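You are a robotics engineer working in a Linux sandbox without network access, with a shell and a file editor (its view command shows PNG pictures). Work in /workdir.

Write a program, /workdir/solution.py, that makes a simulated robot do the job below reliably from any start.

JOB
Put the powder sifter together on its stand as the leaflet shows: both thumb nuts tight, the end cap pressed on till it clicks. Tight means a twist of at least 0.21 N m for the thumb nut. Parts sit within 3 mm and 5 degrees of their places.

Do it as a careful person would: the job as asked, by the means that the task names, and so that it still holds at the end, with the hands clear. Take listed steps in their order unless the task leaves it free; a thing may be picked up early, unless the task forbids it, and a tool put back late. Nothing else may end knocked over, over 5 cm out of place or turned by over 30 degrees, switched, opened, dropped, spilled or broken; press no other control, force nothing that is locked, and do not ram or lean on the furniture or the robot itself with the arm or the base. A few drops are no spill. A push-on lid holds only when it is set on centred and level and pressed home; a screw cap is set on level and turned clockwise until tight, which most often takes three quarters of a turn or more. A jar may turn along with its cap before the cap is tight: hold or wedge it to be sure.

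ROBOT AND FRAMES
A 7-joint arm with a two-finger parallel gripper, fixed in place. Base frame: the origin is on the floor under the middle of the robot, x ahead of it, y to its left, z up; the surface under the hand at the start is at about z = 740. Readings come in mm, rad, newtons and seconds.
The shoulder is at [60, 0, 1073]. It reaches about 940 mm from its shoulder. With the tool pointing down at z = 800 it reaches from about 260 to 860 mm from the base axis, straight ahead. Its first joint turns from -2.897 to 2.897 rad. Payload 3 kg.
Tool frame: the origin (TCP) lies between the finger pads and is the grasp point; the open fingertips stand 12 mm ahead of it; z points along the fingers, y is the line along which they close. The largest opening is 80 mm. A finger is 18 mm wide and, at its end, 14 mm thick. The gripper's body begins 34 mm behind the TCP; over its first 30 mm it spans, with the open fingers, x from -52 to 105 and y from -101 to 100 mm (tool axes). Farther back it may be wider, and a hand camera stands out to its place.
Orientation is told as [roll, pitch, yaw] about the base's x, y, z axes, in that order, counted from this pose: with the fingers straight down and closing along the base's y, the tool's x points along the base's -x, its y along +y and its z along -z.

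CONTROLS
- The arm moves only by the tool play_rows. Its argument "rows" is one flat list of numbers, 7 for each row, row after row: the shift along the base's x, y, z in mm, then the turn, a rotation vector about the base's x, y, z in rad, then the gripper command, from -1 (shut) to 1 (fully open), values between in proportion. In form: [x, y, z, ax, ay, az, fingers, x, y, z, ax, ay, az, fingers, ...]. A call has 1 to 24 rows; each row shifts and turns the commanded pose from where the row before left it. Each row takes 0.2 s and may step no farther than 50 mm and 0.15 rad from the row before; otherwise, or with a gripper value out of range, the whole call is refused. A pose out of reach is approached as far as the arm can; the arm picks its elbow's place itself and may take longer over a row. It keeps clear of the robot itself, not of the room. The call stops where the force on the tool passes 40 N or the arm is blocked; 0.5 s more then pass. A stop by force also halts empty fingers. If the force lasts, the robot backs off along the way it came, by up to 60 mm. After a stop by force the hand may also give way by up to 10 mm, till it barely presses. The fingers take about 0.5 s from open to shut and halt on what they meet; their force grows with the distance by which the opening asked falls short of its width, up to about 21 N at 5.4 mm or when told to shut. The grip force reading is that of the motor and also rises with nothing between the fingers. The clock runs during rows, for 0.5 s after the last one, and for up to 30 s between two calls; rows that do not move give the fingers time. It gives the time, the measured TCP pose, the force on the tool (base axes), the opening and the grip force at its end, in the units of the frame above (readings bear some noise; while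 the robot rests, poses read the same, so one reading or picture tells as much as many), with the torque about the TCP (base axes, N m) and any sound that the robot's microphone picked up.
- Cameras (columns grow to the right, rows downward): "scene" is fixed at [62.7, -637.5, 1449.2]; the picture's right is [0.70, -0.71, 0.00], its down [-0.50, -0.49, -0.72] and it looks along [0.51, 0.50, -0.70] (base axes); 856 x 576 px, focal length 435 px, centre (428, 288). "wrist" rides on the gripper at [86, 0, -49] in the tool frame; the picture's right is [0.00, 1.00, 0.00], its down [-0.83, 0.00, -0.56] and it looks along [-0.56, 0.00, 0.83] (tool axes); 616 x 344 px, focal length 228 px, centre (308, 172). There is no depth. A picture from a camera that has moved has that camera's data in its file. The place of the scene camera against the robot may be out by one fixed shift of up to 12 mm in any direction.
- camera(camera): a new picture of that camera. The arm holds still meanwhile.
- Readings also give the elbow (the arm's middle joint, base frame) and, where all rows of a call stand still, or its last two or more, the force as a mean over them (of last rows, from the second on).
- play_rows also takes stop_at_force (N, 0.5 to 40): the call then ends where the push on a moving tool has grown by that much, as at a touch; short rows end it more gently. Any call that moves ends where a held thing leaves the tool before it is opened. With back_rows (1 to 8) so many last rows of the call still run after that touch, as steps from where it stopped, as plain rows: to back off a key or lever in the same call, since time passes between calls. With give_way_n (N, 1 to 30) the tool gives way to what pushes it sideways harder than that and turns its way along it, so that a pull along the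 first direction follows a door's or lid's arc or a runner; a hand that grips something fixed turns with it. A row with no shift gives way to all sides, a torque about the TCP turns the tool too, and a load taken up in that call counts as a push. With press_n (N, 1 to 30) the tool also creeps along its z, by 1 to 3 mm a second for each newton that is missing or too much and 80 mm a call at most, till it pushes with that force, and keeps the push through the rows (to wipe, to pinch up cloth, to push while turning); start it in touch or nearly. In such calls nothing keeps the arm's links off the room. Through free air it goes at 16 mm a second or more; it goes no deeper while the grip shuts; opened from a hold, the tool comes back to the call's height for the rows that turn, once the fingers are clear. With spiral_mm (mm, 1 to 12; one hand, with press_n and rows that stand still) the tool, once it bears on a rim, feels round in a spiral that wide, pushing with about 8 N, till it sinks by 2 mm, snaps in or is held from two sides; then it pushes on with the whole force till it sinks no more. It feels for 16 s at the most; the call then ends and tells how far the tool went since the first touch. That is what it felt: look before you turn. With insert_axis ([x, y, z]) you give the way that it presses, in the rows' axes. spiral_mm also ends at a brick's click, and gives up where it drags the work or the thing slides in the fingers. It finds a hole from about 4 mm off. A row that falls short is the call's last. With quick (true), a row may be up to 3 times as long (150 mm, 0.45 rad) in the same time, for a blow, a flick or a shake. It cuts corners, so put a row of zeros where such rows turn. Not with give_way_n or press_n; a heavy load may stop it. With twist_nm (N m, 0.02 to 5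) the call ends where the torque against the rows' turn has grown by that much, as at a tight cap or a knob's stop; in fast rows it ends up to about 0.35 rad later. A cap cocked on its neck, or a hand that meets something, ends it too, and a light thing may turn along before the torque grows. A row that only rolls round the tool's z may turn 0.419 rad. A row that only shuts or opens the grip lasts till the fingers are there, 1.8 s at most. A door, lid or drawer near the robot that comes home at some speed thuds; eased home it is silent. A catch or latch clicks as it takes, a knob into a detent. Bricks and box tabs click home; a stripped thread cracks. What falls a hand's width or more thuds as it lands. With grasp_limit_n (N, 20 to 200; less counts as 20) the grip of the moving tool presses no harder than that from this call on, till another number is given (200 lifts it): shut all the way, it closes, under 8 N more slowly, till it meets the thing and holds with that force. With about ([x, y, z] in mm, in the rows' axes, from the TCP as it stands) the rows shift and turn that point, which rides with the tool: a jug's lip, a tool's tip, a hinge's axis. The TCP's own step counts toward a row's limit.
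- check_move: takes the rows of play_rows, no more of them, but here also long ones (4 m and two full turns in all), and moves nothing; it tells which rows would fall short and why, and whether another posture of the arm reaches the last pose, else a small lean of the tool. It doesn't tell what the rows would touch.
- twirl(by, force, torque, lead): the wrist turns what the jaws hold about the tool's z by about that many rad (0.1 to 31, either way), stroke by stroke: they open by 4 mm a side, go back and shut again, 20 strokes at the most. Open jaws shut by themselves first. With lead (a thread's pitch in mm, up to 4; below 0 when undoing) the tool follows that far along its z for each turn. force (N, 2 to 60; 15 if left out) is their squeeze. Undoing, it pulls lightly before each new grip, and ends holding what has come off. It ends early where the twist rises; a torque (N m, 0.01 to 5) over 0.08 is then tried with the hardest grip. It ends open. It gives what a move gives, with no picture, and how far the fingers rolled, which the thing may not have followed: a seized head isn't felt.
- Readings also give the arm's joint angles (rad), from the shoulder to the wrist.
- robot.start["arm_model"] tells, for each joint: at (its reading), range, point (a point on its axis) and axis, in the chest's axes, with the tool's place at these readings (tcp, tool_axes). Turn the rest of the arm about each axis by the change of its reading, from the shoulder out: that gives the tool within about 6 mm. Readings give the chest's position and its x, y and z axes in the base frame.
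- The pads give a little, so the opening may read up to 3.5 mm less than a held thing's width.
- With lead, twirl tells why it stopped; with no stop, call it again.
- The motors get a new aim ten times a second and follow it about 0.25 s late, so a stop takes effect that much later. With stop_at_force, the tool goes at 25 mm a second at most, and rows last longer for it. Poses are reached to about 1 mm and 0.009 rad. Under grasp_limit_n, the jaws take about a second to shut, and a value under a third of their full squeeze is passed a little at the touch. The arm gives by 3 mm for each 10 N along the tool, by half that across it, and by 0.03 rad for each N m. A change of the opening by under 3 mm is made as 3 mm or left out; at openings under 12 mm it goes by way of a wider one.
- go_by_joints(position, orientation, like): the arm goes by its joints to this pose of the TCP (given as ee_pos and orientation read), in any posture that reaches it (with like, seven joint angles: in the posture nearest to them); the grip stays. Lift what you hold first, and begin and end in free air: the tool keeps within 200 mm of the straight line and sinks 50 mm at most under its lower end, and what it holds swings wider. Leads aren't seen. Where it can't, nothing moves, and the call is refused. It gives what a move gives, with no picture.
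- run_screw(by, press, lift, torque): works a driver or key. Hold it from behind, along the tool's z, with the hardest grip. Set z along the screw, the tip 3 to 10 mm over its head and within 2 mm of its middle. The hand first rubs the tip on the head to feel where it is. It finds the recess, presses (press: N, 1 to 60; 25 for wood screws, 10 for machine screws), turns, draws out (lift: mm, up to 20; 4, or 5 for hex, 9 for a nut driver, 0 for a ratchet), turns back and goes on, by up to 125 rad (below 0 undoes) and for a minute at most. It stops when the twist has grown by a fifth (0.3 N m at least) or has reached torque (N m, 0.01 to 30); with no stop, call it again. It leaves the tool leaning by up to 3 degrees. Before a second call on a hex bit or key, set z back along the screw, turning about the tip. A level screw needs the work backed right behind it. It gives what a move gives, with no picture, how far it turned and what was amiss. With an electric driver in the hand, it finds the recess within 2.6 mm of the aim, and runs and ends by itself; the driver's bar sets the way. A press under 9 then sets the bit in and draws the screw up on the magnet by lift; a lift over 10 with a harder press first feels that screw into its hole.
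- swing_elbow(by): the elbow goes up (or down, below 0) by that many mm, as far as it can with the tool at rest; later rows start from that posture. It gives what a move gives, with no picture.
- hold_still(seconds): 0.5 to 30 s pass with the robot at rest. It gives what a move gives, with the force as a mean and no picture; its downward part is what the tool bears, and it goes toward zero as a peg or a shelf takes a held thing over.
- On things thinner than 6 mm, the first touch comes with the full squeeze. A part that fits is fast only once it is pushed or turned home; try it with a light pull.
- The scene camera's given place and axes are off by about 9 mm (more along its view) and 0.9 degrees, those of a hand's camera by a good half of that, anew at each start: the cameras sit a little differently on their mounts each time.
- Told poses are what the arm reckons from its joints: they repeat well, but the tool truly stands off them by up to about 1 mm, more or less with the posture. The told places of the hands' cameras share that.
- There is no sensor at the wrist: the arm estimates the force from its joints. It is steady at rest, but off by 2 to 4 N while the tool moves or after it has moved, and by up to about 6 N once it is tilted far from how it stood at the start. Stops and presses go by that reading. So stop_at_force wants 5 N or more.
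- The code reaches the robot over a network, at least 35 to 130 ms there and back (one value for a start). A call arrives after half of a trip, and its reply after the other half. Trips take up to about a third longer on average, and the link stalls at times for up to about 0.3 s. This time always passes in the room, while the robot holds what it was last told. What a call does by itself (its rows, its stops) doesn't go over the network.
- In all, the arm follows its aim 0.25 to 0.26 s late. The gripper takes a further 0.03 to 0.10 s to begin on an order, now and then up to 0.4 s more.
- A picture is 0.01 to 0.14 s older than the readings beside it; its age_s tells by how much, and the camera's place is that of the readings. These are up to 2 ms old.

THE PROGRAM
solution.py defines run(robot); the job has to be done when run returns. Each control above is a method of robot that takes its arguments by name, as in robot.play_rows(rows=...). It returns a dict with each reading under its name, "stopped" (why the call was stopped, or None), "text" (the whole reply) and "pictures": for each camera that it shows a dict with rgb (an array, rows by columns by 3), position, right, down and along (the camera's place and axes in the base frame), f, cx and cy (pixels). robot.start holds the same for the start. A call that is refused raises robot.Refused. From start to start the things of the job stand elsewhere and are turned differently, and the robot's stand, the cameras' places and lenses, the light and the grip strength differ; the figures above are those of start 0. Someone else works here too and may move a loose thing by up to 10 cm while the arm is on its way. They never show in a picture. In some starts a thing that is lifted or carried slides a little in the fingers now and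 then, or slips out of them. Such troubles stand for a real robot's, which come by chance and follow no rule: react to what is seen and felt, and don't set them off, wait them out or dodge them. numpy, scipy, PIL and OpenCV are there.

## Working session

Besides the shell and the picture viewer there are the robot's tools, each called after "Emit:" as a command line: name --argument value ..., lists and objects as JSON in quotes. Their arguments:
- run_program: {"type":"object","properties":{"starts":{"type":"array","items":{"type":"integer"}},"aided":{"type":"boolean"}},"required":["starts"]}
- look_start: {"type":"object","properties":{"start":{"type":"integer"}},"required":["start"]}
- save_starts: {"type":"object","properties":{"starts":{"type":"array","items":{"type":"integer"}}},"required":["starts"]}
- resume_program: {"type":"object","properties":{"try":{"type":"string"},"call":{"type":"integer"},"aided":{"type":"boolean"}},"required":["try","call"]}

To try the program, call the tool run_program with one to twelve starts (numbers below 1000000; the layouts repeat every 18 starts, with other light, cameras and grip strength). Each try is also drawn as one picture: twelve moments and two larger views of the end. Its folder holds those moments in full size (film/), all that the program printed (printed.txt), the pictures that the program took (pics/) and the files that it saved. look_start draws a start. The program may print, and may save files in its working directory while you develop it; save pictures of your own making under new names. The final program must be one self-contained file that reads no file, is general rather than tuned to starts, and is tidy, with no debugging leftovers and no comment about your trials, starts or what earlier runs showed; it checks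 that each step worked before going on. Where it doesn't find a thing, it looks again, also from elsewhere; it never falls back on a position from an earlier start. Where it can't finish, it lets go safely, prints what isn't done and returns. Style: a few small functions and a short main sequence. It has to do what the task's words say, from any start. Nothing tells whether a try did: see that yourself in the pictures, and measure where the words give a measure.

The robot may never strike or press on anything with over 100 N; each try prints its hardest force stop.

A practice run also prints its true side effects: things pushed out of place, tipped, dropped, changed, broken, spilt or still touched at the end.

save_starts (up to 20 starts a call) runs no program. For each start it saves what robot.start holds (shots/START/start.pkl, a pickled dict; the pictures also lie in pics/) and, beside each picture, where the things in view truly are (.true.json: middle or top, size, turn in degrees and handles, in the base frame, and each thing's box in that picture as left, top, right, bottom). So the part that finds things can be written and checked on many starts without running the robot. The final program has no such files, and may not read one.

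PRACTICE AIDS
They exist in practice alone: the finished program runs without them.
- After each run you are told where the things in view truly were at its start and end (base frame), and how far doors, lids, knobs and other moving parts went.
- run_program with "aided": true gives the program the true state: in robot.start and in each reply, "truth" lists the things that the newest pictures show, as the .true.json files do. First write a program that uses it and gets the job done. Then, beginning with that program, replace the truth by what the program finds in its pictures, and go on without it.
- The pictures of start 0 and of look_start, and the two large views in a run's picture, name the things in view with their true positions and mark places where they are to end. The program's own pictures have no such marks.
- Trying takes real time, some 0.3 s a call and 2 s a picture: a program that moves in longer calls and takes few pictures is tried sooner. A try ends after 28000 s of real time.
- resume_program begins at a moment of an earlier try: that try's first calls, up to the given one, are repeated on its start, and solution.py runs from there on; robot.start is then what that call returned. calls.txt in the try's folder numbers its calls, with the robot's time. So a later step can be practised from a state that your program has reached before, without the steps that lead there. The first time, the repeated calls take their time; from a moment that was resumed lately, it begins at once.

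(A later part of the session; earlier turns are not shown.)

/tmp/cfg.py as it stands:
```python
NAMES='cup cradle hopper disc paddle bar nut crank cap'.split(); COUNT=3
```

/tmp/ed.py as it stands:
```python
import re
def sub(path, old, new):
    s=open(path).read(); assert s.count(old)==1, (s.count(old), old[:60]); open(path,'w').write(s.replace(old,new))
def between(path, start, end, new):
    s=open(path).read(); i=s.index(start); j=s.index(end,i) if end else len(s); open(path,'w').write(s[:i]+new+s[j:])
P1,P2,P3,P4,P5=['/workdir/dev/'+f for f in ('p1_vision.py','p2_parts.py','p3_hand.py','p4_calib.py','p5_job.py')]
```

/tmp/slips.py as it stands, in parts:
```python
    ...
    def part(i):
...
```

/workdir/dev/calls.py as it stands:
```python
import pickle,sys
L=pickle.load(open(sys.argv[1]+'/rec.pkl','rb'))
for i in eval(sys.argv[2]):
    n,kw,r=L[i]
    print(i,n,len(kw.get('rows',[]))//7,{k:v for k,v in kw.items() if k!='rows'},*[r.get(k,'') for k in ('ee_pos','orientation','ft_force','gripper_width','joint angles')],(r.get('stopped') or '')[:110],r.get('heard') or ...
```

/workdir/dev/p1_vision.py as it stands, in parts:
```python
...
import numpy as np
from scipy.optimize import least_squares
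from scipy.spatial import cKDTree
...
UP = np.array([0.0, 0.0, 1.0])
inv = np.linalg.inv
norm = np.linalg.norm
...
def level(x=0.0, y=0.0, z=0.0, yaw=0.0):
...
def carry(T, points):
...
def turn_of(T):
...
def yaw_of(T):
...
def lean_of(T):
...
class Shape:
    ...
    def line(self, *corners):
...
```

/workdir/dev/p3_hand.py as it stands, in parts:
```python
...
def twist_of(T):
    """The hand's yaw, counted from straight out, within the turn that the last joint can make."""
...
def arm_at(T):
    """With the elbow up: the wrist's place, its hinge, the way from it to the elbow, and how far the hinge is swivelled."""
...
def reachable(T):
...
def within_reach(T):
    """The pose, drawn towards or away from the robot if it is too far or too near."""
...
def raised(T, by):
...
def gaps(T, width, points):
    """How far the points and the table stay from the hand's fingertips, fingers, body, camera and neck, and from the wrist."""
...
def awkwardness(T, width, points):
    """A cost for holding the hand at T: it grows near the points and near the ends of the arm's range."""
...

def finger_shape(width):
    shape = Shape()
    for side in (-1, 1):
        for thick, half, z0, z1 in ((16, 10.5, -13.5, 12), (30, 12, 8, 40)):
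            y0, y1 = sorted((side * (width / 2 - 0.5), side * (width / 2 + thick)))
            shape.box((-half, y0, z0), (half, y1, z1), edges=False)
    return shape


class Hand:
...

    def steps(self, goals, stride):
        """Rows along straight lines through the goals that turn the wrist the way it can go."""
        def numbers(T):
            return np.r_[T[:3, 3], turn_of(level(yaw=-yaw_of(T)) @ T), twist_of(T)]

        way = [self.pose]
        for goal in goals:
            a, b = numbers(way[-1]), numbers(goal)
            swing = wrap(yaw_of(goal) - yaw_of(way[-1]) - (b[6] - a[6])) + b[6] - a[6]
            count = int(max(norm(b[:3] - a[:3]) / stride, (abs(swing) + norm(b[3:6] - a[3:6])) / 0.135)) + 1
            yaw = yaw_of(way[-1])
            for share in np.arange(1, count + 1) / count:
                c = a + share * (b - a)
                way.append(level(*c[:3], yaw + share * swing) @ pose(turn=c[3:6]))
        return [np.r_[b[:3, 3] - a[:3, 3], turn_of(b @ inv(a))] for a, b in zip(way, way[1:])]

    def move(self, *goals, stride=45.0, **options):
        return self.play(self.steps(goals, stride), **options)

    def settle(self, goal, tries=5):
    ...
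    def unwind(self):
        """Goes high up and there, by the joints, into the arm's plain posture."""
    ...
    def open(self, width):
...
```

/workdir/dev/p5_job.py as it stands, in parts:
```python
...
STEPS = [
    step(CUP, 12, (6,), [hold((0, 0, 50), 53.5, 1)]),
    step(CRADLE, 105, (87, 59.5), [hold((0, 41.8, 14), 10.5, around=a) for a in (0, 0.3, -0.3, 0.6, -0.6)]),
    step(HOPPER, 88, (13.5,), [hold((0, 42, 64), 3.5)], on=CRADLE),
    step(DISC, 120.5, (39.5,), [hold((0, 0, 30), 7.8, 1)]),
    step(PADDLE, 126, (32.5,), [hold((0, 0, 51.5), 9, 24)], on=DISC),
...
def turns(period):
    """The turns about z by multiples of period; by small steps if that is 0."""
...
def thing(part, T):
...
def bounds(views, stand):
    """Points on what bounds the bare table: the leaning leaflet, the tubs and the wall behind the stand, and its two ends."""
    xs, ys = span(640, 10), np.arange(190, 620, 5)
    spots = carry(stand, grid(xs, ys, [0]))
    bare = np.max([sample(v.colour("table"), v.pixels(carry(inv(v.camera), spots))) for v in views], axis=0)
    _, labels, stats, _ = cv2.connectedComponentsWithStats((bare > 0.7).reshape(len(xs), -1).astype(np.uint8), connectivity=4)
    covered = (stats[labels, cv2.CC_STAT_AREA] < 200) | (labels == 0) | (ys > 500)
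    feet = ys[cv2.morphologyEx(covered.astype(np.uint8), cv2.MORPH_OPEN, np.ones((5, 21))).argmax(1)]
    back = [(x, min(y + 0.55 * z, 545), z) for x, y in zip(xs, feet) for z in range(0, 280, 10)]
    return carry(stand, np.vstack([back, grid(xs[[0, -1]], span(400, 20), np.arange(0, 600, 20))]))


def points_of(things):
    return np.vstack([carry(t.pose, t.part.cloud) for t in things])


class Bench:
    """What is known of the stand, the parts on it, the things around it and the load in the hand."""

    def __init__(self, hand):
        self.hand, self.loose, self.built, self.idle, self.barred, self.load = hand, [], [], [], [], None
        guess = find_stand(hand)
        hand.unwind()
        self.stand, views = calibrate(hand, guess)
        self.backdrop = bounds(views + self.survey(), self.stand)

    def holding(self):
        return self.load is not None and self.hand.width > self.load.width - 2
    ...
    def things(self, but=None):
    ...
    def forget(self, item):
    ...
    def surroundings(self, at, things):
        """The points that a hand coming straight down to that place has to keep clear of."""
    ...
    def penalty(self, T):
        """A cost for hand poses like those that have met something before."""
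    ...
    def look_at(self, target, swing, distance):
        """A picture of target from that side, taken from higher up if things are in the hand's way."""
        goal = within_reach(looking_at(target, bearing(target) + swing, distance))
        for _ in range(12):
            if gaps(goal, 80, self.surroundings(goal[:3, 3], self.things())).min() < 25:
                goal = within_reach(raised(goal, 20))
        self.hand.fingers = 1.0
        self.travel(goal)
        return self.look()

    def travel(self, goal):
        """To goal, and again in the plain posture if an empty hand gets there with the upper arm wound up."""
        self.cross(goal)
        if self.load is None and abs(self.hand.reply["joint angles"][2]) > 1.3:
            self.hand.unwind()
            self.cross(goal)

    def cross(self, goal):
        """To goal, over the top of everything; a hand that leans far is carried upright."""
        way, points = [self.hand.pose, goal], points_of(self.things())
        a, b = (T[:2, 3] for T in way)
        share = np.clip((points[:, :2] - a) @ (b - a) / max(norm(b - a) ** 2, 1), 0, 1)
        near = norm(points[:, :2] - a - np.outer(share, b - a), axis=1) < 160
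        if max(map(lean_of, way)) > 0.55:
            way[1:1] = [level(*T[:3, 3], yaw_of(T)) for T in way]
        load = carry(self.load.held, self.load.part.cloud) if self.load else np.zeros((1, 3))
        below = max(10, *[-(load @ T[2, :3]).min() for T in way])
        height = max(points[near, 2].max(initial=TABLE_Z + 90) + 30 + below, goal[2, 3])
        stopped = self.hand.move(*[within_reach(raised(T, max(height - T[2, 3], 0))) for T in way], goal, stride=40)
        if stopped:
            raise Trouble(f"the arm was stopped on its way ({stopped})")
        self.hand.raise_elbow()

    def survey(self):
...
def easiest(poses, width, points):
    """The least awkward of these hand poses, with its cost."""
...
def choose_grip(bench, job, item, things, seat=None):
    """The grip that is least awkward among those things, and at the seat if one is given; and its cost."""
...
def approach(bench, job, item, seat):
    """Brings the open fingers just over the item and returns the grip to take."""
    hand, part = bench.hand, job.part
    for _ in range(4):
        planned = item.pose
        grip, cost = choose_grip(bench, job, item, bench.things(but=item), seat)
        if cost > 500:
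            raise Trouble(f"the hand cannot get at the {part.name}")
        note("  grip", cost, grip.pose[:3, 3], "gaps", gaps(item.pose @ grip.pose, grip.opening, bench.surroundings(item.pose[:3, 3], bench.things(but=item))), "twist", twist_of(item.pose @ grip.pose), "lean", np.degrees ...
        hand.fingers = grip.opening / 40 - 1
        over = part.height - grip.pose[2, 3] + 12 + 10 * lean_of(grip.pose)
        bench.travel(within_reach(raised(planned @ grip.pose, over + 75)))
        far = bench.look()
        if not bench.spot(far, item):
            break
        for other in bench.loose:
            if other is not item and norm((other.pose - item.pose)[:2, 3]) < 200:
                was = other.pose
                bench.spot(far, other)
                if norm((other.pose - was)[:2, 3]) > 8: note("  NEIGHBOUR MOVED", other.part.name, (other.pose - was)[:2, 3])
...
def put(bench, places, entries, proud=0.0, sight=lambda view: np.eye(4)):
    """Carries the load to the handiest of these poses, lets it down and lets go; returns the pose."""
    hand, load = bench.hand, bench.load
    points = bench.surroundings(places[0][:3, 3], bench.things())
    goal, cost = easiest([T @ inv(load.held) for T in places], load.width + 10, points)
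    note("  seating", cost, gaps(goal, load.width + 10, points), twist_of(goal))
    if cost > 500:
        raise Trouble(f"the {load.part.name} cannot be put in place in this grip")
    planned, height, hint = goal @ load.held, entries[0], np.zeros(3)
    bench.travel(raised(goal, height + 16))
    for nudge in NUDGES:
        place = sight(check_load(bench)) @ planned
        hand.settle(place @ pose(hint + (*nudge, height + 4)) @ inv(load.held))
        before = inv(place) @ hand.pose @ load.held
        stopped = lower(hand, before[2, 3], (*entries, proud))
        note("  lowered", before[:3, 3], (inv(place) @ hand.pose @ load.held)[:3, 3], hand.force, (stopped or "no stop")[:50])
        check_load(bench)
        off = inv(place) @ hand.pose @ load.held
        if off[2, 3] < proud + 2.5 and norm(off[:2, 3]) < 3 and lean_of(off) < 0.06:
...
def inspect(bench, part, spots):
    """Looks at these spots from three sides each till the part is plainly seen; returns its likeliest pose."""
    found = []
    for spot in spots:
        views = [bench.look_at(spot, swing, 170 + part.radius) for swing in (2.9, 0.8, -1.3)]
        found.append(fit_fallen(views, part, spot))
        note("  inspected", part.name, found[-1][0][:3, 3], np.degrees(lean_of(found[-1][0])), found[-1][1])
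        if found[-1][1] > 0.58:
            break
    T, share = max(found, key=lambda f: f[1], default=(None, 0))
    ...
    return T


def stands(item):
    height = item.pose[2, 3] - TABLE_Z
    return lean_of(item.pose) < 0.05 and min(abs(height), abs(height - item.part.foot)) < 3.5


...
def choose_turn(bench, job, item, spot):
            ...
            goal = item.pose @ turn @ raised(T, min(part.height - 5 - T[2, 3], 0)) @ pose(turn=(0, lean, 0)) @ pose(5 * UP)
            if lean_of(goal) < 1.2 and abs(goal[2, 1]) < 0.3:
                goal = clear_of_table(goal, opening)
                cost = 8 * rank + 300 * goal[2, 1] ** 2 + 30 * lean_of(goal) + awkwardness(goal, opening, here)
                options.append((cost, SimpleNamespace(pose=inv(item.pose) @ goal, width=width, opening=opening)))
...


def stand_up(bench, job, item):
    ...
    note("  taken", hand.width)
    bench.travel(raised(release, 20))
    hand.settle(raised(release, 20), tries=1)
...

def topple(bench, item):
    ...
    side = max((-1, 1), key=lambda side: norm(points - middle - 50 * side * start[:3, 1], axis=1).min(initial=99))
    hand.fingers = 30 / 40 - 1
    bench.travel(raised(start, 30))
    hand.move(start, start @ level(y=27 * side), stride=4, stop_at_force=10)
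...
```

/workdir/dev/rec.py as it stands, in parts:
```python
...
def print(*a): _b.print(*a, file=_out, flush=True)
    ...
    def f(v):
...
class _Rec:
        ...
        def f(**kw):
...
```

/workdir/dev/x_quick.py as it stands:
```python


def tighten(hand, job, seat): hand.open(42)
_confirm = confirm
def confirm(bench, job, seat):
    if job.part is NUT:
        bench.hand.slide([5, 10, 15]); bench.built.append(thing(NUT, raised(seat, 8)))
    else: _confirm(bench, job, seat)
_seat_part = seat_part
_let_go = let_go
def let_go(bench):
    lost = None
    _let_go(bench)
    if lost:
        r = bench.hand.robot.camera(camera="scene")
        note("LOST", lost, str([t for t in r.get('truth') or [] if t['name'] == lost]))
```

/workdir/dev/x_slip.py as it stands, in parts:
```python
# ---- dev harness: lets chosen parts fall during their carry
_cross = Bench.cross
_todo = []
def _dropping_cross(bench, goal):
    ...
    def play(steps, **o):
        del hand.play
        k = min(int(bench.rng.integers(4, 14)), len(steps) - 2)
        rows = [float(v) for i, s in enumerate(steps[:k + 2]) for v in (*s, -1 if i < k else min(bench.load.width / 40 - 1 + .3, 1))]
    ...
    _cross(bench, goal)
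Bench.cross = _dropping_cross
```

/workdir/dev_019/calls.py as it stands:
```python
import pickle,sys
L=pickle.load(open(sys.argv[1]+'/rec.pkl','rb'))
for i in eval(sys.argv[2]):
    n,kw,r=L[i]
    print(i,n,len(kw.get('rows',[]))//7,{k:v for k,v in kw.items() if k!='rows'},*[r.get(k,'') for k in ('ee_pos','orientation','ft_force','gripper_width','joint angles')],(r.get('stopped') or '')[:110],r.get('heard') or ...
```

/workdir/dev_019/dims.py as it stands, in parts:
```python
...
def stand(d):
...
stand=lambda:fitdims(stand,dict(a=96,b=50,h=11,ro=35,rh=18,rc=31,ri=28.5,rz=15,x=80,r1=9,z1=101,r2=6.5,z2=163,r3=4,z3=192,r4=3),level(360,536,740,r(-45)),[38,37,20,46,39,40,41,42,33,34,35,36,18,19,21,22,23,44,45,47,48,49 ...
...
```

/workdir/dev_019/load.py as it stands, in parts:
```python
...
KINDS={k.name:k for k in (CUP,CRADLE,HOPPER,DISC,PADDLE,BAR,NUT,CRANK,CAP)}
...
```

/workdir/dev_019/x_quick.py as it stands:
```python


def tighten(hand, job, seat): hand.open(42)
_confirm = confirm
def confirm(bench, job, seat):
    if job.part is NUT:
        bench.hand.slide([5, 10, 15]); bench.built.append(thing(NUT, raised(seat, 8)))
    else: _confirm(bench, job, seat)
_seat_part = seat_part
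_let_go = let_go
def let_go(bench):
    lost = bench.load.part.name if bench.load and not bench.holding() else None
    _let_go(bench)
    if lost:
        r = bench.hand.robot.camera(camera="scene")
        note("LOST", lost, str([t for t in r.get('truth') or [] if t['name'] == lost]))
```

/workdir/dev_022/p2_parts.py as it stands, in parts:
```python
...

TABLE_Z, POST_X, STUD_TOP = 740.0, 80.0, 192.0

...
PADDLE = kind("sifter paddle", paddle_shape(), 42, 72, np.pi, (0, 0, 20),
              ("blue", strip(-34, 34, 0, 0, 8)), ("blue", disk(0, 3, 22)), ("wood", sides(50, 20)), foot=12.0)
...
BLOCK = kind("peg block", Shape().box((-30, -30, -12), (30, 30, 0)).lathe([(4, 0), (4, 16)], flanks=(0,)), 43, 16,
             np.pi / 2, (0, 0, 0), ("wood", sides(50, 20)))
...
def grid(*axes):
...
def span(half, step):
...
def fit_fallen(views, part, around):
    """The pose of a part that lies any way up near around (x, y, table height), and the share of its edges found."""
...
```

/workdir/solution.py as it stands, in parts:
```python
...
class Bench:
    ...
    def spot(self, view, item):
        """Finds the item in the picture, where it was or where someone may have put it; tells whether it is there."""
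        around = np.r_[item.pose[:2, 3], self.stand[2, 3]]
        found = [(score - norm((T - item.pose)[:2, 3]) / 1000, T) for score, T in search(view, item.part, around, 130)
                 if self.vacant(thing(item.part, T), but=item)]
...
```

```bash
cd /workdir; grep -h "NEIGHBOUR" runs/*/log.txt | head; cat > /tmp/e1.py <<'EOF'
exec(open('/tmp/ed.py').read())
sub(P3,'''    def steps(self, goals, stride):
        """Rows along straight lines through the goals that turn the wrist the way it can go."""''','''    def line(self, goals, stride):
        """Poses, a row apart, along straight lines through the goals; the wrist turns the way it can go."""''')
sub(P3,'''        return [np.r_[b[:3, 3] - a[:3, 3], turn_of(b @ inv(a))] for a, b in zip(way, way[1:])]

    def move(self, *goals, stride=45.0, **options):
        return self.play(self.steps(goals, stride), **options)
''','''        return way

    def move(self, *goals, stride=45.0, **options):
        way = self.line(goals, stride)
        return self.play([np.r_[b[:3, 3] - a[:3, 3], turn_of(b @ inv(a))] for a, b in zip(way, way[1:])], **options)
''')
sub(P3,'''def finger_shape(width):''','''def underside(width):
    """Points on the underside of the fingers, the body and the camera."""
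    return np.vstack([grid((-10, 10), (-width / 2 - 15, 0, width / 2 + 15), [-12]), grid([0], (-width / 2 - 27, width / 2 + 27), [8]),
                      grid((-26, 26), span(102, 17), [34]), grid(np.arange(-108, 54, 16), (-21, 21), [34]),
                      grid((-48, 48), span(100, 20), [100])])


def finger_shape(width):''')
sub(P5,'''def points_of(things):
    return np.vstack([carry(t.pose, t.part.cloud) for t in things])
''','''def points_of(things):
    return np.vstack([np.zeros((0, 3))] + [carry(t.pose, t.part.cloud) for t in things])


def cells(points):
    """Where the points lie on a map of the floor in centimetres."""
    return tuple(np.clip(np.round(points[:, :2] / 10).astype(int) + 150, 0, 299).T)


def relief(points, room):
    """A map of how high the points stand within room (cm) of each place."""
    heights = np.full((300, 300), TABLE_Z)
    np.maximum.at(heights, cells(points), points[:, 2])
    return cv2.dilate(heights, cv2.getStructuringElement(cv2.MORPH_ELLIPSE, (2 * room + 1, 2 * room + 1)))
''')
sub(P5,'''        stopped = self.hand.move(*[within_reach(raised(T, max(height - T[2, 3], 0))) for T in way], goal, stride=40)
        if stopped:
''','''        self.follow([raised(T, max(height - T[2, 3], 0)) for T in way], goal)

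    def convey(self, goal):
        """Turns the load and takes it to goal no higher than need be, so that it has little way to fall."""
        start, fixed = self.hand.pose, points_of(self.fixed() + self.idle)
        turned = pose(start[:3, 3]) @ level(yaw=twist_of(goal) - twist_of(start)) @ pose(-start[:3, 3]) @ start
        way = self.hand.line([within_reach(turned), raised(goal, start[2, 3] - goal[2, 3])], 40)
        # Loose parts are given more room, as someone may have moved them.
        ground = np.maximum(relief(np.vstack([fixed, self.backdrop]), 3) + 20, relief(points_of(self.loose), 11) + 12)
        ground = np.minimum(ground, fixed[:, 2].max() + 30)
        under = np.vstack([underside(self.hand.width), carry(self.load.held, self.load.part.cloud)])
        lifts = [max((ground[cells(carry(T, under))] - carry(T, under)[:, 2]).max(), fixed[:, 2].max() + 70 - arm_at(T)[0][2], 0)
                 for T in way]
        lifts = maximum_filter1d(lifts, 3)
        note("  lifts", lifts.round())
        self.follow([raised(T, lift) for T, lift in zip(way, lifts)], goal)

    def follow(self, way, goal):
        stopped = self.hand.move(*map(within_reach, way), goal, stride=42)
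        if stopped:
''')
sub(P5,"    bench.travel(raised(goal, height + 16))\n","    bench.convey(raised(goal, height + 16))\n")
sub(P1,"from scipy.optimize","from scipy.ndimage import maximum_filter1d\nfrom scipy.optimize")
EOF
python /tmp/e1.py; cat > dev/carry_test.py <<'EOF'
exec(open('/workdir/dev/load.py').read())
note=lambda *a:None
lay=pickle.load(open('dev/lay18.pkl','rb'))
class H(Hand):
    def __init__(s): pass
    pose=None; width=0
    def move(s,*goals,stride=45,**o): s.way=s.line(goals,stride)
    def raise_elbow(s): pass
for n in eval(sys.argv[1]):
    S,back,loose=lay[n]
    b=Bench.__new__(Bench); b.stand=S; b.built=[]; b.idle=[]; b.load=None; b.backdrop=back; b.barred=[]; b.hand=H()
    b.loose=[thing(KINDS[k],T) for k,T in loose]; out=[]
    for job in STEPS:
        item=next(t for t in b.loose if t.part is job.part); seat=S@job.seat
        g,c=choose_grip(b,job,item,b.things(but=item),seat); b.forget(item)
        if job.part is PADDLE: b.idle.append(thing(BLOCK,item.pose))
        if g is not None and c<400:
            b.hand.pose=raised(item.pose@g.pose,35); b.hand.width=g.width; b.load=SimpleNamespace(part=item.part,held=inv(g.pose))
            goal=easiest([seat@t@g.pose for t in turns(job.part.period)],g.width+10,b.surroundings(seat[:3,3],b.things()))[0]
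            t0=time.time(); b.convey(raised(goal,job.entries[0]+16)); dt=time.time()-t0
            W=b.hand.way; z=np.array([(T@b.load.held)[2,3]-740 for T in W]); top=z.argmax()
            lat=[i for i in range(1,len(W)) if norm((W[i]-W[i-1])[:2,3])>3 or norm(turn_of(W[i]@inv(W[i-1])))>.01]
            gp=min((gaps(W[i],g.width,b.surroundings(W[i][:3,3],b.things())).min() for i in lat),default=99)
            tr=cKDTree(np.vstack([points_of(b.things()),back])); lg=min((tr.query(carry(W[i]@b.load.held,item.part.cloud))[0].min() for i in lat),default=99)
            out.append(f"{job.part.name.split()[-1][:4]} {len(W)}r low{(z[:top+1]<112).sum()} z{z.max():.0f} g{gp:.0f}/{lg:.0f}"+('' if all(map(reachable,W)) else ' UNREACH'))
        b.load=None; b.built.append(thing(job.part,seat))
    print(n,f'{dt:.2f}',' | '.join(out),flush=True)
EOF
(python dev/carry_test.py "range(9)" > /tmp/pa.txt 2>&1 &) ; python dev/carry_test.py "range(9,18)" > /tmp/pb.txt 2>&1; sleep 5; cat /tmp/pa.txt /tmp/pb.txt
```

```text
 74   NEIGHBOUR MOVED bridge bar [12.8 18.3]
 98   NEIGHBOUR MOVED bridge bar [-13.0 -18.1]
 83   NEIGHBOUR MOVED bridge bar [-19.2 2.2]
126   NEIGHBOUR MOVED hopper cradle [7.8 3.1]
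 72   NEIGHBOUR MOVED thumb nut [6.5 9.9]
149   NEIGHBOUR MOVED sifter crank [-26.4 20.5]
158   NEIGHBOUR MOVED thumb nut [10.2 -8.2]
0 0.02 cup 16r low5 z145 g20/42 | crad 19r low7 z211 g55/20 | hopp 19r low8 z211 g60/30 | disc 15r low6 z211 g66/21 | padd 22r low12 z211 g29/20 | bar 32r low16 z217 g38/23 | nut 19r low8 z217 g56/24 | nut 17r low2 z211 g21/21 | cran 29r low20 z217 g15/22 | cap 19r low9 z230 g37/20
1 0.02 cup 15r low5 z170 g37/41 | crad 17r low6 z213 g34/20 | hopp 24r low12 z213 g53/23 | disc 14r low3 z213 g34/38 | padd 17r low7 z213 g20/20 | bar 22r low11 z219 g31/23 | nut 17r low9 z213 g49/21 | nut 17r low4 z213 g28/21 | cran 23r low13 z219 g51/21 | cap 22r low11 z232 g42/20
2 0.02 cup 20r low3 z212 g41/26 | crad 21r low10 z212 g34/20 | hopp 21r low9 z212 g53/23 | disc 14r low4 z212 g25/20 | padd 16r low7 z212 g44/20 | bar 21r low10 z218 g30/23 | nut 32r low2 z212 g21/21 | nut 16r low3 z218 g40/20 | cran 14r low4 z218 g39/23 | cap 18r low3 z232 g33/21
3 0.02 cup 16r low3 z212 g38/38 | crad 17r low7 z212 g58/20 | hopp 18r low8 z212 g67/20 | disc 20r low7 z212 g32/20 | padd 20r low10 z212 g47/20 | bar 34r low24 z218 g31/20 | nut 22r low10 z214 g39/21 | nut 16r low9 z212 g39/21 | cran 28r low19 z218 g47/20 | cap 19r low3 z231 g24/32
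4 0.02 cup 25r low12 z212 g46/12 | crad 14r low2 z212 g26/22 | hopp 18r low6 z212 g33/24 | disc 12r low3 z212 g99/33 | padd 18r low9 z212 g60/20 | bar 24r low14 z218 g33/23 | nut 21r low3 z212 g29/21 | nut 35r low3 z218 g20/21 | cran 29r low16 z218 g34/23 | cap 23r low3 z231 g20/27
5 0.02 cup 12r low4 z128 g20/45 | crad 12r low5 z212 g37/22 | hopp 18r low7 z212 g43/25 | disc 15r low7 z212 g56/20 | padd 23r low12 z212 g35/20 | bar 15r low5 z218 g32/23 | nut 17r low9 z212 g20/21 | nut 15r low8 z212 g34/21 | cran 17r low8 z218 g34/23 | cap 27r low3 z231 g20/32
6 0.02 cup 22r low3 z212 g20/28 | crad 16r low7 z212 g61/20 | hopp 23r low12 z212 g56/20 | disc 15r low6 z212 g37/25 | padd 22r low11 z212 g47/20 | bar 31r low21 z218 g33/22 | nut 21r low4 z212 g22/21 | nut 12r low5 z212 g51/21 | cran 13r low3 z218 g49/23 | cap 17r low7 z231 g41/24
7 0.02 cup 14r low6 z129 g26/46 | crad 14r low5 z213 g37/21 | hopp 17r low7 z213 g57/34 | disc 14r low5 z213 g64/20 | padd 15r low5 z213 g35/20 | bar 17r low6 z219 g36/23 | nut 20r low11 z213 g23/21 | nut 12r low3 z213 g37/21 | cran 22r low13 z219 g58/23 | cap 23r low13 z232 g39/20
8 0.03 cup 14r low7 z129 g26/42 | crad 34r low23 z213 g48/20 | hopp 20r low10 z213 g86/21 | disc 20r low9 z213 g46/20 | padd 18r low8 z213 g24/20 | bar 18r low9 z219 g43/23 | nut 18r low4 z217 g28/21 | nut 17r low2 z213 g26/21 | cran 29r low20 z219 g32/23 | cap 23r low13 z232 g39/20
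9 0.03 cup 19r low5 z213 g49/20 | crad 19r low9 z213 g35/20 | hopp 23r low12 z213 g47/23 | disc 12r low3 z213 g56/32 | padd 23r low13 z213 g37/20 | bar 21r low12 z219 g28/20 | nut 17r low5 z213 g32/21 | nut 24r low6 z213 g29/21 | cran 25r low12 z219 g33/23 | cap 23r low11 z232 g39/20
10 0.02 cup 19r low5 z212 g31/32 | hopp 18r low7 z212 g42/20 | disc 14r low5 z212 g62/20 | padd 22r low11 z212 g38/20 | bar 18r low9 z218 g49/20 | nut 25r low2 z212 g20/21 | nut 26r low2 z216 g20/21 | cran 14r low2 z218 g34/23 | cap 20r low3 z231 g28/20
11 0.02 cup 20r low6 z212 g64/21 | crad 25r low14 z212 g50/21 | hopp 22r low10 z212 g27/20 | disc 12r low3 z212 g39/32 | padd 19r low9 z212 g55/20 | bar 19r low9 z218 g39/20 | nut 24r low3 z212 g34/21 | nut 15r low7 z212 g46/21 | cran 15r low7 z218 g33/23 | cap 23r low14 z231 g44/20
12 0.02 cup 18r low4 z212 g33/32 | crad 18r low9 z212 g53/20 | hopp 23r low11 z212 g54/22 | disc 14r low6 z212 g61/28 | padd 21r low11 z212 g55/20 | bar 27r low16 z218 g35/23 | nut 22r low4 z212 g30/21 | nut 19r low3 z212 g24/21 | cran 20r low7 z218 g31/23 | cap 16r low3 z231 g33/25
13 0.02 cup 17r low3 z213 g38/34 | crad 17r low7 z213 g52/20 | hopp 17r low7 z213 g64/39 | disc 14r low6 z213 g71/21 | padd 18r low7 z213 g31/20 | bar 25r low15 z219 g35/23 | nut 16r low8 z213 g45/21 | nut 16r low3 z213 g35/21 | cran 15r low6 z219 g37/23 | cap 19r low3 z232 g21/32
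14 0.03 cup 28r low3 z212 g20/34 | crad 28r low6 z212 g33/12 | hopp 16r low6 z212 g68/39 | disc 16r low7 z212 g74/20 | padd 18r low8 z212 g52/20 | bar 17r low8 z218 g47/20 | nut 18r low3 z217 g20/21 | nut 22r low3 z212 g26/21 | cran 17r low3 z218 g21/23 | cap 13r low3 z232 g48/20
15 0.02 cup 18r low3 z212 g26/42 | crad 29r low18 z212 g36/20 | hopp 22r low8 z212 g42/37 | disc 18r low8 z212 g27/20 | padd 22r low12 z212 g42/20 | bar 18r low9 z218 g34/23 | nut 16r low3 z212 g20/21 | nut 14r low3 z212 g31/21 | cap 22r low12 z232 g58/20
16 0.02 cup 23r low3 z212 g20/26 | crad 31r low22 z212 g43/20 | hopp 24r low14 z212 g64/20 | disc 14r low5 z212 g29/20 | padd 20r low10 z212 g50/20 | bar 34r low25 z218 g35/21 | nut 17r low6 z212 g34/21 | nut 12r low2 z212 g35/21 | cran 20r low11 z218 g52/21 | cap 24r low13 z232 g29/25
17 0.02 cup 18r low3 z212 g26/27 | crad 17r low8 z212 g59/20 | hopp 20r low9 z212 g51/23 | disc 14r low6 z212 g58/20 | padd 22r low12 z212 g40/20 | bar 18r low9 z218 g45/23 | nut 15r low3 z218 g44/20 | nut 21r low5 z218 g20/21 | cran 20r low11 z218 g44/23 | cap 21r low11 z231 g25/27
```

```bash
cd /workdir; sed 's/  */ /g' runs/025_start128/log.txt | awk '$1>=164 && $1<=170' | cut -c1-200; python dev/calls.py runs/025_start128 "range(165,172)" | cut -c1-250;  sed 's/  */ /g' runs/025_start126/log.txt | awk '$1>=102 && $1<=111' | cut -c1-200; python dev/calls.py runs/025_start126 "range(103,114)" | cut -c1-250; sed 's/  */ /g' runs/025_start124/log.txt | awk '$1>=106 && $1<=230' | grep -v elbow| cut -c1-160
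```

```text
164 inspected sifter hopper [123.6 556.3 783.1] 90.01 0.87
164 RIGHTING sifter hopper
164 turn 372.11 gaps [8.4 2.5 3.3 6.6 69.3 74.6] [61.8 69.8 78.6 22.7 111.9 99.0] leans 45.89 42.97 left 1.15 twist -0.23 width 3.50
169 TROUBLE the arm does not get where it should
165 play_rows 22 {} [202.6, 619.7, 869.1] [0.002, 0.799, 1.131] [-0.3, 0.1, 0.1] 23.1 [1.283, 1.297, 0.042, 0.496, 0.108, 2.136, 0.201]  
166 camera 0 {'camera': 'wrist'}       
167 play_rows 3 {} [200.1, 618.7, 819.7] [0.003, 0.801, 1.131] [1.6, 0.5, 0.5] 23.1 [1.265, 1.354, 0.106, 0.52, 0.047, 2.056, 0.208]  
168 play_rows 1 {} [200.9, 618.3, 817.6] [0.002, 0.798, 1.129] [1.8, -0.1, -1.0] 23.1 [1.255, 1.344, 0.133, 0.546, 0.024, 2.039, 0.213]  
169 play_rows 1 {} [200.0, 618.8, 814.4] [0.002, 0.798, 1.131] [0.8, -0.9, -1.0] 23.1 [1.264, 1.407, 0.134, 0.436, 0.023, 2.084, 0.215]  
170 play_rows 3 {} [200.0, 618.8, 814.8] [0.002, 0.798, 1.131] [0.7, -0.9, -0.9] 33.3 [1.264, 1.407, 0.134, 0.438, 0.023, 2.084, 0.215]  
171 play_rows 3 {} [200.5, 619.4, 874.7] [0.002, 0.798, 1.129] [1.6, -0.1, -1.0] 33.3 [1.239, 1.23, 0.168, 0.609, 0.01, 2.087, 0.232]  
102 inspected hopper cradle [670.4 -233.4 752.9] 3.77 0.49
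102 RIGHTING hopper cradle
102 turn 395.49 gaps [3.2 3.6 1.9 7.8 27.0 28.5] [9.9 18.5 28.7 11.3 65.0 99.0] leans 37.17 40.11 left 0.00 twist 1.20 width 10.50
107 over 0.41 [0.1 0.0 34.6] [0.1 0.1 0.2] [-0.201 1.136 -0.04 1.009 -0.485 1.422 -0.862]
108 TROUBLE the fingers do not get round the fallen hopper cradle
111 TROUBLE the arm was stopped on its way (stopped in row 2: the force on the tool passed its limit at 48 N (the readings are from after the stop); the commanded pose is now the measured one)
103 play_rows 24 {} [723.8, -240.1, 972.7] [0.023, 0.26, 0.81] [-1.8, 0.8, 1.8] 30.5 [-0.347, 0.677, 0.079, 1.314, -0.279, 1.304, -0.995]  
104 play_rows 8 {} [724.3, -240.7, 803.2] [0.045, 0.651, 0.81] [2.5, 0.4, 0.9] 30.5 [-0.187, 1.141, -0.042, 0.963, -0.48, 1.466, -0.848]  
105 camera 0 {'camera': 'wrist'}       
106 play_rows 1 {} [717.5, -247.3, 788.6] [0.061, 0.644, 0.838] [2.2, -0.1, 2.5] 30.5 [-0.199, 1.136, -0.04, 1.009, -0.485, 1.421, -0.86]  
107 play_rows 1 {} [717.9, -247.5, 789.6] [0.061, 0.644, 0.838] [2.6, -1.0, 1.6] 30.5 [-0.201, 1.136, -0.04, 1.009, -0.485, 1.422, -0.862]  
108 play_rows 9 {'stop_at_force': 10} [705.9, -259.7, 766.5] [0.052, 0.642, 0.831] [3.4, 0.0, 3.6] 30.5 [-0.216, 1.133, -0.049, 1.075, -0.496, 1.347, -0.845] stopped in row 9: the force on the tool changed by as much as was asked; the commanded pose 
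109 play_rows 3 {} [705.9, -259.6, 766.4] [0.052, 0.642, 0.831] [4.3, -0.1, 2.5] 40.6 [-0.216, 1.133, -0.049, 1.077, -0.496, 1.347, -0.845]  
110 play_rows 3 {} [705.6, -259.3, 826.6] [0.052, 0.642, 0.831] [1.5, -1.7, 0.6] 40.6 [-0.211, 1.011, -0.049, 1.141, -0.492, 1.398, -0.871]  
111 play_rows 24 {} [711.4, -265.3, 829.2] [0.014, 0.635, 0.813] [0.5, 0.5, 1.0] 69.8 [-0.213, 1.014, -0.056, 1.133, -0.501, 1.375, -0.864] stopped in row 2: the force on the tool passed its limit at 48 N (the readings are from after the stop); the c
112 play_rows 3 {} [712.7, -266.1, 829.9] [0.017, 0.637, 0.817] [10.9, -6.8, -2.1] 78.2 [-0.213, 1.018, -0.056, 1.124, -0.501, 1.381, -0.869]  
113 play_rows 3 {} [710.8, -265.0, 889.3] [0.025, 0.637, 0.822] [7.1, -1.7, -1.8] 79.2 [-0.208, 0.918, -0.056, 1.15, -0.494, 1.45, -0.908]  
106 inspected sifter hopper [158.5 573.8 739.2] 0.11 0.95
106 grip 1.02 [-40.6 -10.9 64.0] gaps [59.2 73.2 80.1 99.2 74.5 99.0] twist 0.36 lean 0.00 stretch 482.03
110 approach [-0.2 -0.0 0.1] [158.3 573.8 739.3] 0.94
116 held [0.1 1.1 0.0 0.0] [0.1 -0.1 0.6 0.0] 0.93 0.93 
116 true-est (hand) [-0.2 -0.7 1.1] tilt 0 est 0.39
116 seating 0.94 [23.1 43.0 47.1 20.3 65.0 99.0] 1.06
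117 TROUBLE the arm was stopped on its way (stopped in row 8: the held thing left the tool; the commanded pose is now the measured one)
132 survey 6 bar[790. 306.]0.96 crank[600. 110.]0.95 disc[581. 391.]0.90 cap[749. 473.]0.82 nut[540. 537.]0.72 paddle[549. 216.]0.68 nut[485. 566.]0.68 hopper[1
132 strays sifter hopper [146. 631.]0.37 [864. 94.]0.18 [828. 296.]0.18 [849. 287.]0.17
140 inspected sifter hopper [130.9 656.3 756.2] 49.25 0.91
140 RIGHTING sifter hopper
140 turn 40.80 gaps [7.4 6.9 14.2 13.9 51.8 99.0] [61.7 72.8 88.4 75.4 135.8 99.0] leans 21.21 28.65 left 0.57 twist 0.59 width 3.50
146 over 0.98 [-0.2 0.4 34.9] [0.1 -0.1 -0.2] [0.963 0.487 0.478 2.267 0.258 0.169 -0.942]
150 held [-0.1 1.3 0.0 1.5] [-0.4 0.5 -0.0 0.0] 0.39 0.72 SLID
150 true-est (hand) [1.0 -1.0 -0.7] tilt 49 est 48.82
150 taken 3.80
151 TROUBLE the arm was stopped on its way (stopped in row 5: the held thing left the tool; the commanded pose is now the measured one)
166 survey 6 hopper[102. 605.]0.97 bar[790. 306.]0.97 crank[600. 108.]0.96 disc[580. 389.]0.95 cap[748. 472.]0.86 nut[540. 536.]0.73 paddle[548. 216.]0.68 nut[4
166 strays sifter hopper [ 95. 610.]0.35 [821. 289.]0.31 [753. 319.]0.20 [851. 281.]0.19
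175 inspected sifter hopper [101.2 604.4 739.0] 0.04 0.97
175 grip 0.97 [-36.4 -21.0 64.0] gaps [59.0 73.0 99.0 99.0 142.4 99.0] twist 0.53 lean 0.00 stretch 499.43
179 approach [-0.1 0.3 0.1] [101.1 604.7 739.1] 0.95
186 held [-0.1 0.8 0.2 0.0] [-0.0 -0.1 -0.2 0.0] 0.90 0.90 
186 true-est (hand) [-0.7 -0.2 1.2] tilt 0 est 0.24
186 seating 0.98 [24.4 44.4 47.3 20.3 66.5 99.0] 1.07
187 TROUBLE the arm was stopped on its way (stopped in row 4: the held thing left the tool; the commanded pose is now the measured one)
208 survey 9 bar[789. 306.]0.98 crank[599. 108.]0.96 disc[581. 388.]0.94 cap[749. 472.]0.82 paddle[548. 216.]0.79 nut[540. 536.]0.75 nut[485. 566.]0.64 hopper[ 
208 strays sifter hopper [789. 304.]0.41 [ 44. 656.]0.36 [717. 334.]0.26 [858. 92.]0.21
216 inspected sifter hopper [71.7 629.7 755.8] 49.22 0.96
216 RIGHTING sifter hopper
216 turn 29.11 gaps [7.8 7.5 19.7 18.3 82.7 99.0] [62.3 74.8 94.1 66.0 148.5 99.0] leans 29.16 20.05 left 0.00 twist 0.73 width 3.50
221 over 0.88 [1.0 0.5 34.2] [0.4 0.0 0.0] [1.826 0.867 -0.098 1.353 -0.22 1.349 -0.539]
225 held [-0.5 0.9 0.1 0.0] [-0.5 -0.4 -0.2 0.0] 0.90 0.90 
225 true-est (hand) [-0.8 -0.3 1.0] tilt 49 est 48.84
225 taken 3.50
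228 release 3.50 [-0.2 -0.2 0.5] None
```

```bash
cd /workdir; cat > /tmp/e1.py <<'EOF'
exec(open('/tmp/ed.py').read())
between(P5,'    def travel(self, goal):','    def convey(','''    def travel(self, goal, opening=80):
        """To goal, and again in the plain posture if an empty hand gets there with the upper arm wound up."""
        self.cross(goal, opening)
        if self.load is None and abs(self.hand.reply["joint angles"][2]) > 1.3:
            self.hand.unwind()
            self.cross(goal, opening)

    def cross(self, goal, opening):
        """To goal, over the top of everything, where the fingers take that opening; a hand that leans far goes upright."""
        way, points = [self.hand.pose, goal], points_of(self.things())
        a, b = (T[:2, 3] for T in way)
        share = np.clip((points[:, :2] - a) @ (b - a) / max(norm(b - a) ** 2, 1), 0, 1)
        near = norm(points[:, :2] - a - np.outer(share, b - a), axis=1) < 160
        if max(map(lean_of, way)) > 0.55:
            way[1:1] = [level(*T[:3, 3], yaw_of(T)) for T in way]
        load = carry(self.load.held, self.load.part.cloud) if self.load else np.zeros((1, 3))
        below = max(10, *[-(load @ T[2, :3]).min() for T in way])
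        height = max(points[near, 2].max(initial=TABLE_Z + 90) + 30 + below, goal[2, 3])
        way = [raised(T, max(height - T[2, 3], 0)) for T in way]
        if opening > self.hand.width + 5:
            self.follow([], within_reach(way[0]))
        self.hand.fingers = opening / 40 - 1
        self.follow(way, goal)
        self.hand.raise_elbow()

''')
sub(P5,'''        self.follow([raised(T, lift) for T, lift in zip(way, lifts)], goal)
''','''        self.follow([raised(T, lift) for T, lift in zip(way, lifts)], goal)
        self.hand.raise_elbow()
''')
sub(P5,'''({stopped})")
        self.hand.raise_elbow()
''','''({stopped})")
''')
sub(P5,'''        self.hand.fingers = 1.0
        self.travel(goal)''','''        self.travel(goal)''')
sub(P5,'''        self.hand.fingers = 1.0
        for x, y''','''        for x, y''')
sub(P5,'''        hand.fingers = grip.opening / 40 - 1
        over =''','''        over =''')
sub(P5,'over + 75)))','over + 75)), grip.opening)')
sub(P5,'''    hand.fingers = grip.opening / 40 - 1
    bench.travel(item.pose @ grip.pose @ pose(50 * UP))
''','''    bench.barred.append(item.pose @ grip.pose)
    bench.travel(item.pose @ grip.pose @ pose(50 * UP), grip.opening)
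''')
sub(P5,'''    bench.travel(raised(release, 20))''','''    bench.barred.pop()
    bench.travel(raised(release, 20), 0)''')
sub(P5,'''    hand.fingers = 30 / 40 - 1
    bench.travel(raised(start, 30))''','''    bench.travel(raised(start, 30), 30)''')
sub(P5,'''            if lean_of(goal) < 1.2 and abs(goal[2, 1]) < 0.3:''','''            if lean_of(goal) < 1.2 and abs(goal[2, 1]) < 0.3 and reachable(goal @ pose(45 * UP)):''')
sub(P5,'''30 * lean_of(goal) + awkwardness(goal, opening, here)''','''30 * lean_of(goal) + bench.penalty(goal) + awkwardness(goal, opening, here)''')
sub(P5,'''        found.append(fit_fallen(views, part, spot))
''','''        on_base = np.all(np.abs(carry(inv(bench.stand), spot)[:2]) < (110, 60))
        found.append(max((fit_fallen(views, part, spot + z * UP) for z in (0, BASE_TOP)[:1 + on_base]), key=lambda f: f[1]))
''')
sub(P5,'''min(abs(height), abs(height - item.part.foot)) < 3.5''','''min(abs(height), abs(height - BASE_TOP)) < 3.5''')
sub(P2,'TABLE_Z, POST_X, STUD_TOP = 740.0, 80.0, 192.0','TABLE_Z, BASE_TOP, POST_X, STUD_TOP = 740.0, 12.0, 80.0, 192.0')
sub('dev/x_slip.py','_cross = Bench.cross','_cross = Bench.convey')
sub('dev/x_slip.py','Bench.cross = ','Bench.convey = ')
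sub('dev/x_slip.py','integers(4, 14)','integers(2, 15)')
EOF
python /tmp/e1.py; grep -n "travel(\|fingers =" dev/p5_job.py; grep -n "def stands" -A3 dev/p5_job.py
```

```text
153:        self.travel(goal)
156:    def travel(self, goal, opening=80):
177:        self.hand.fingers = opening / 40 - 1
207:            self.travel(within_reach(looking_at(carry(self.stand, (x, y, 0)), out + swing, 400, np.radians(72))))
270:        bench.travel(within_reach(raised(planned @ grip.pose, over + 75)), grip.opening)
586:    bench.travel(item.pose @ grip.pose @ pose(50 * UP), grip.opening)
596:    bench.travel(raised(release, 20), 0)
615:    bench.travel(raised(start, 30), 30)
541:def stands(item):
542-    height = item.pose[2, 3] - TABLE_Z
543-    return lean_of(item.pose) < 0.05 and min(abs(height), abs(height - BASE_TOP)) < 3.5
544-
```

```bash
cd /workdir; python - <<'EOF'
exec(open('/tmp/ed.py').read())
sub(P5,"        around = np.r_[item.pose[:2, 3], self.stand[2, 3]]\n","        around = item.pose[:3, 3] - item.part.foot * UP\n")
EOF
rm -rf runs/025_*/pics; dev/build.sh dev/x_quick.py /tmp/cfg.py dev/x_slip.py dev/rec.py; python -m py_compile solution.py
```

```text
(no output)
```

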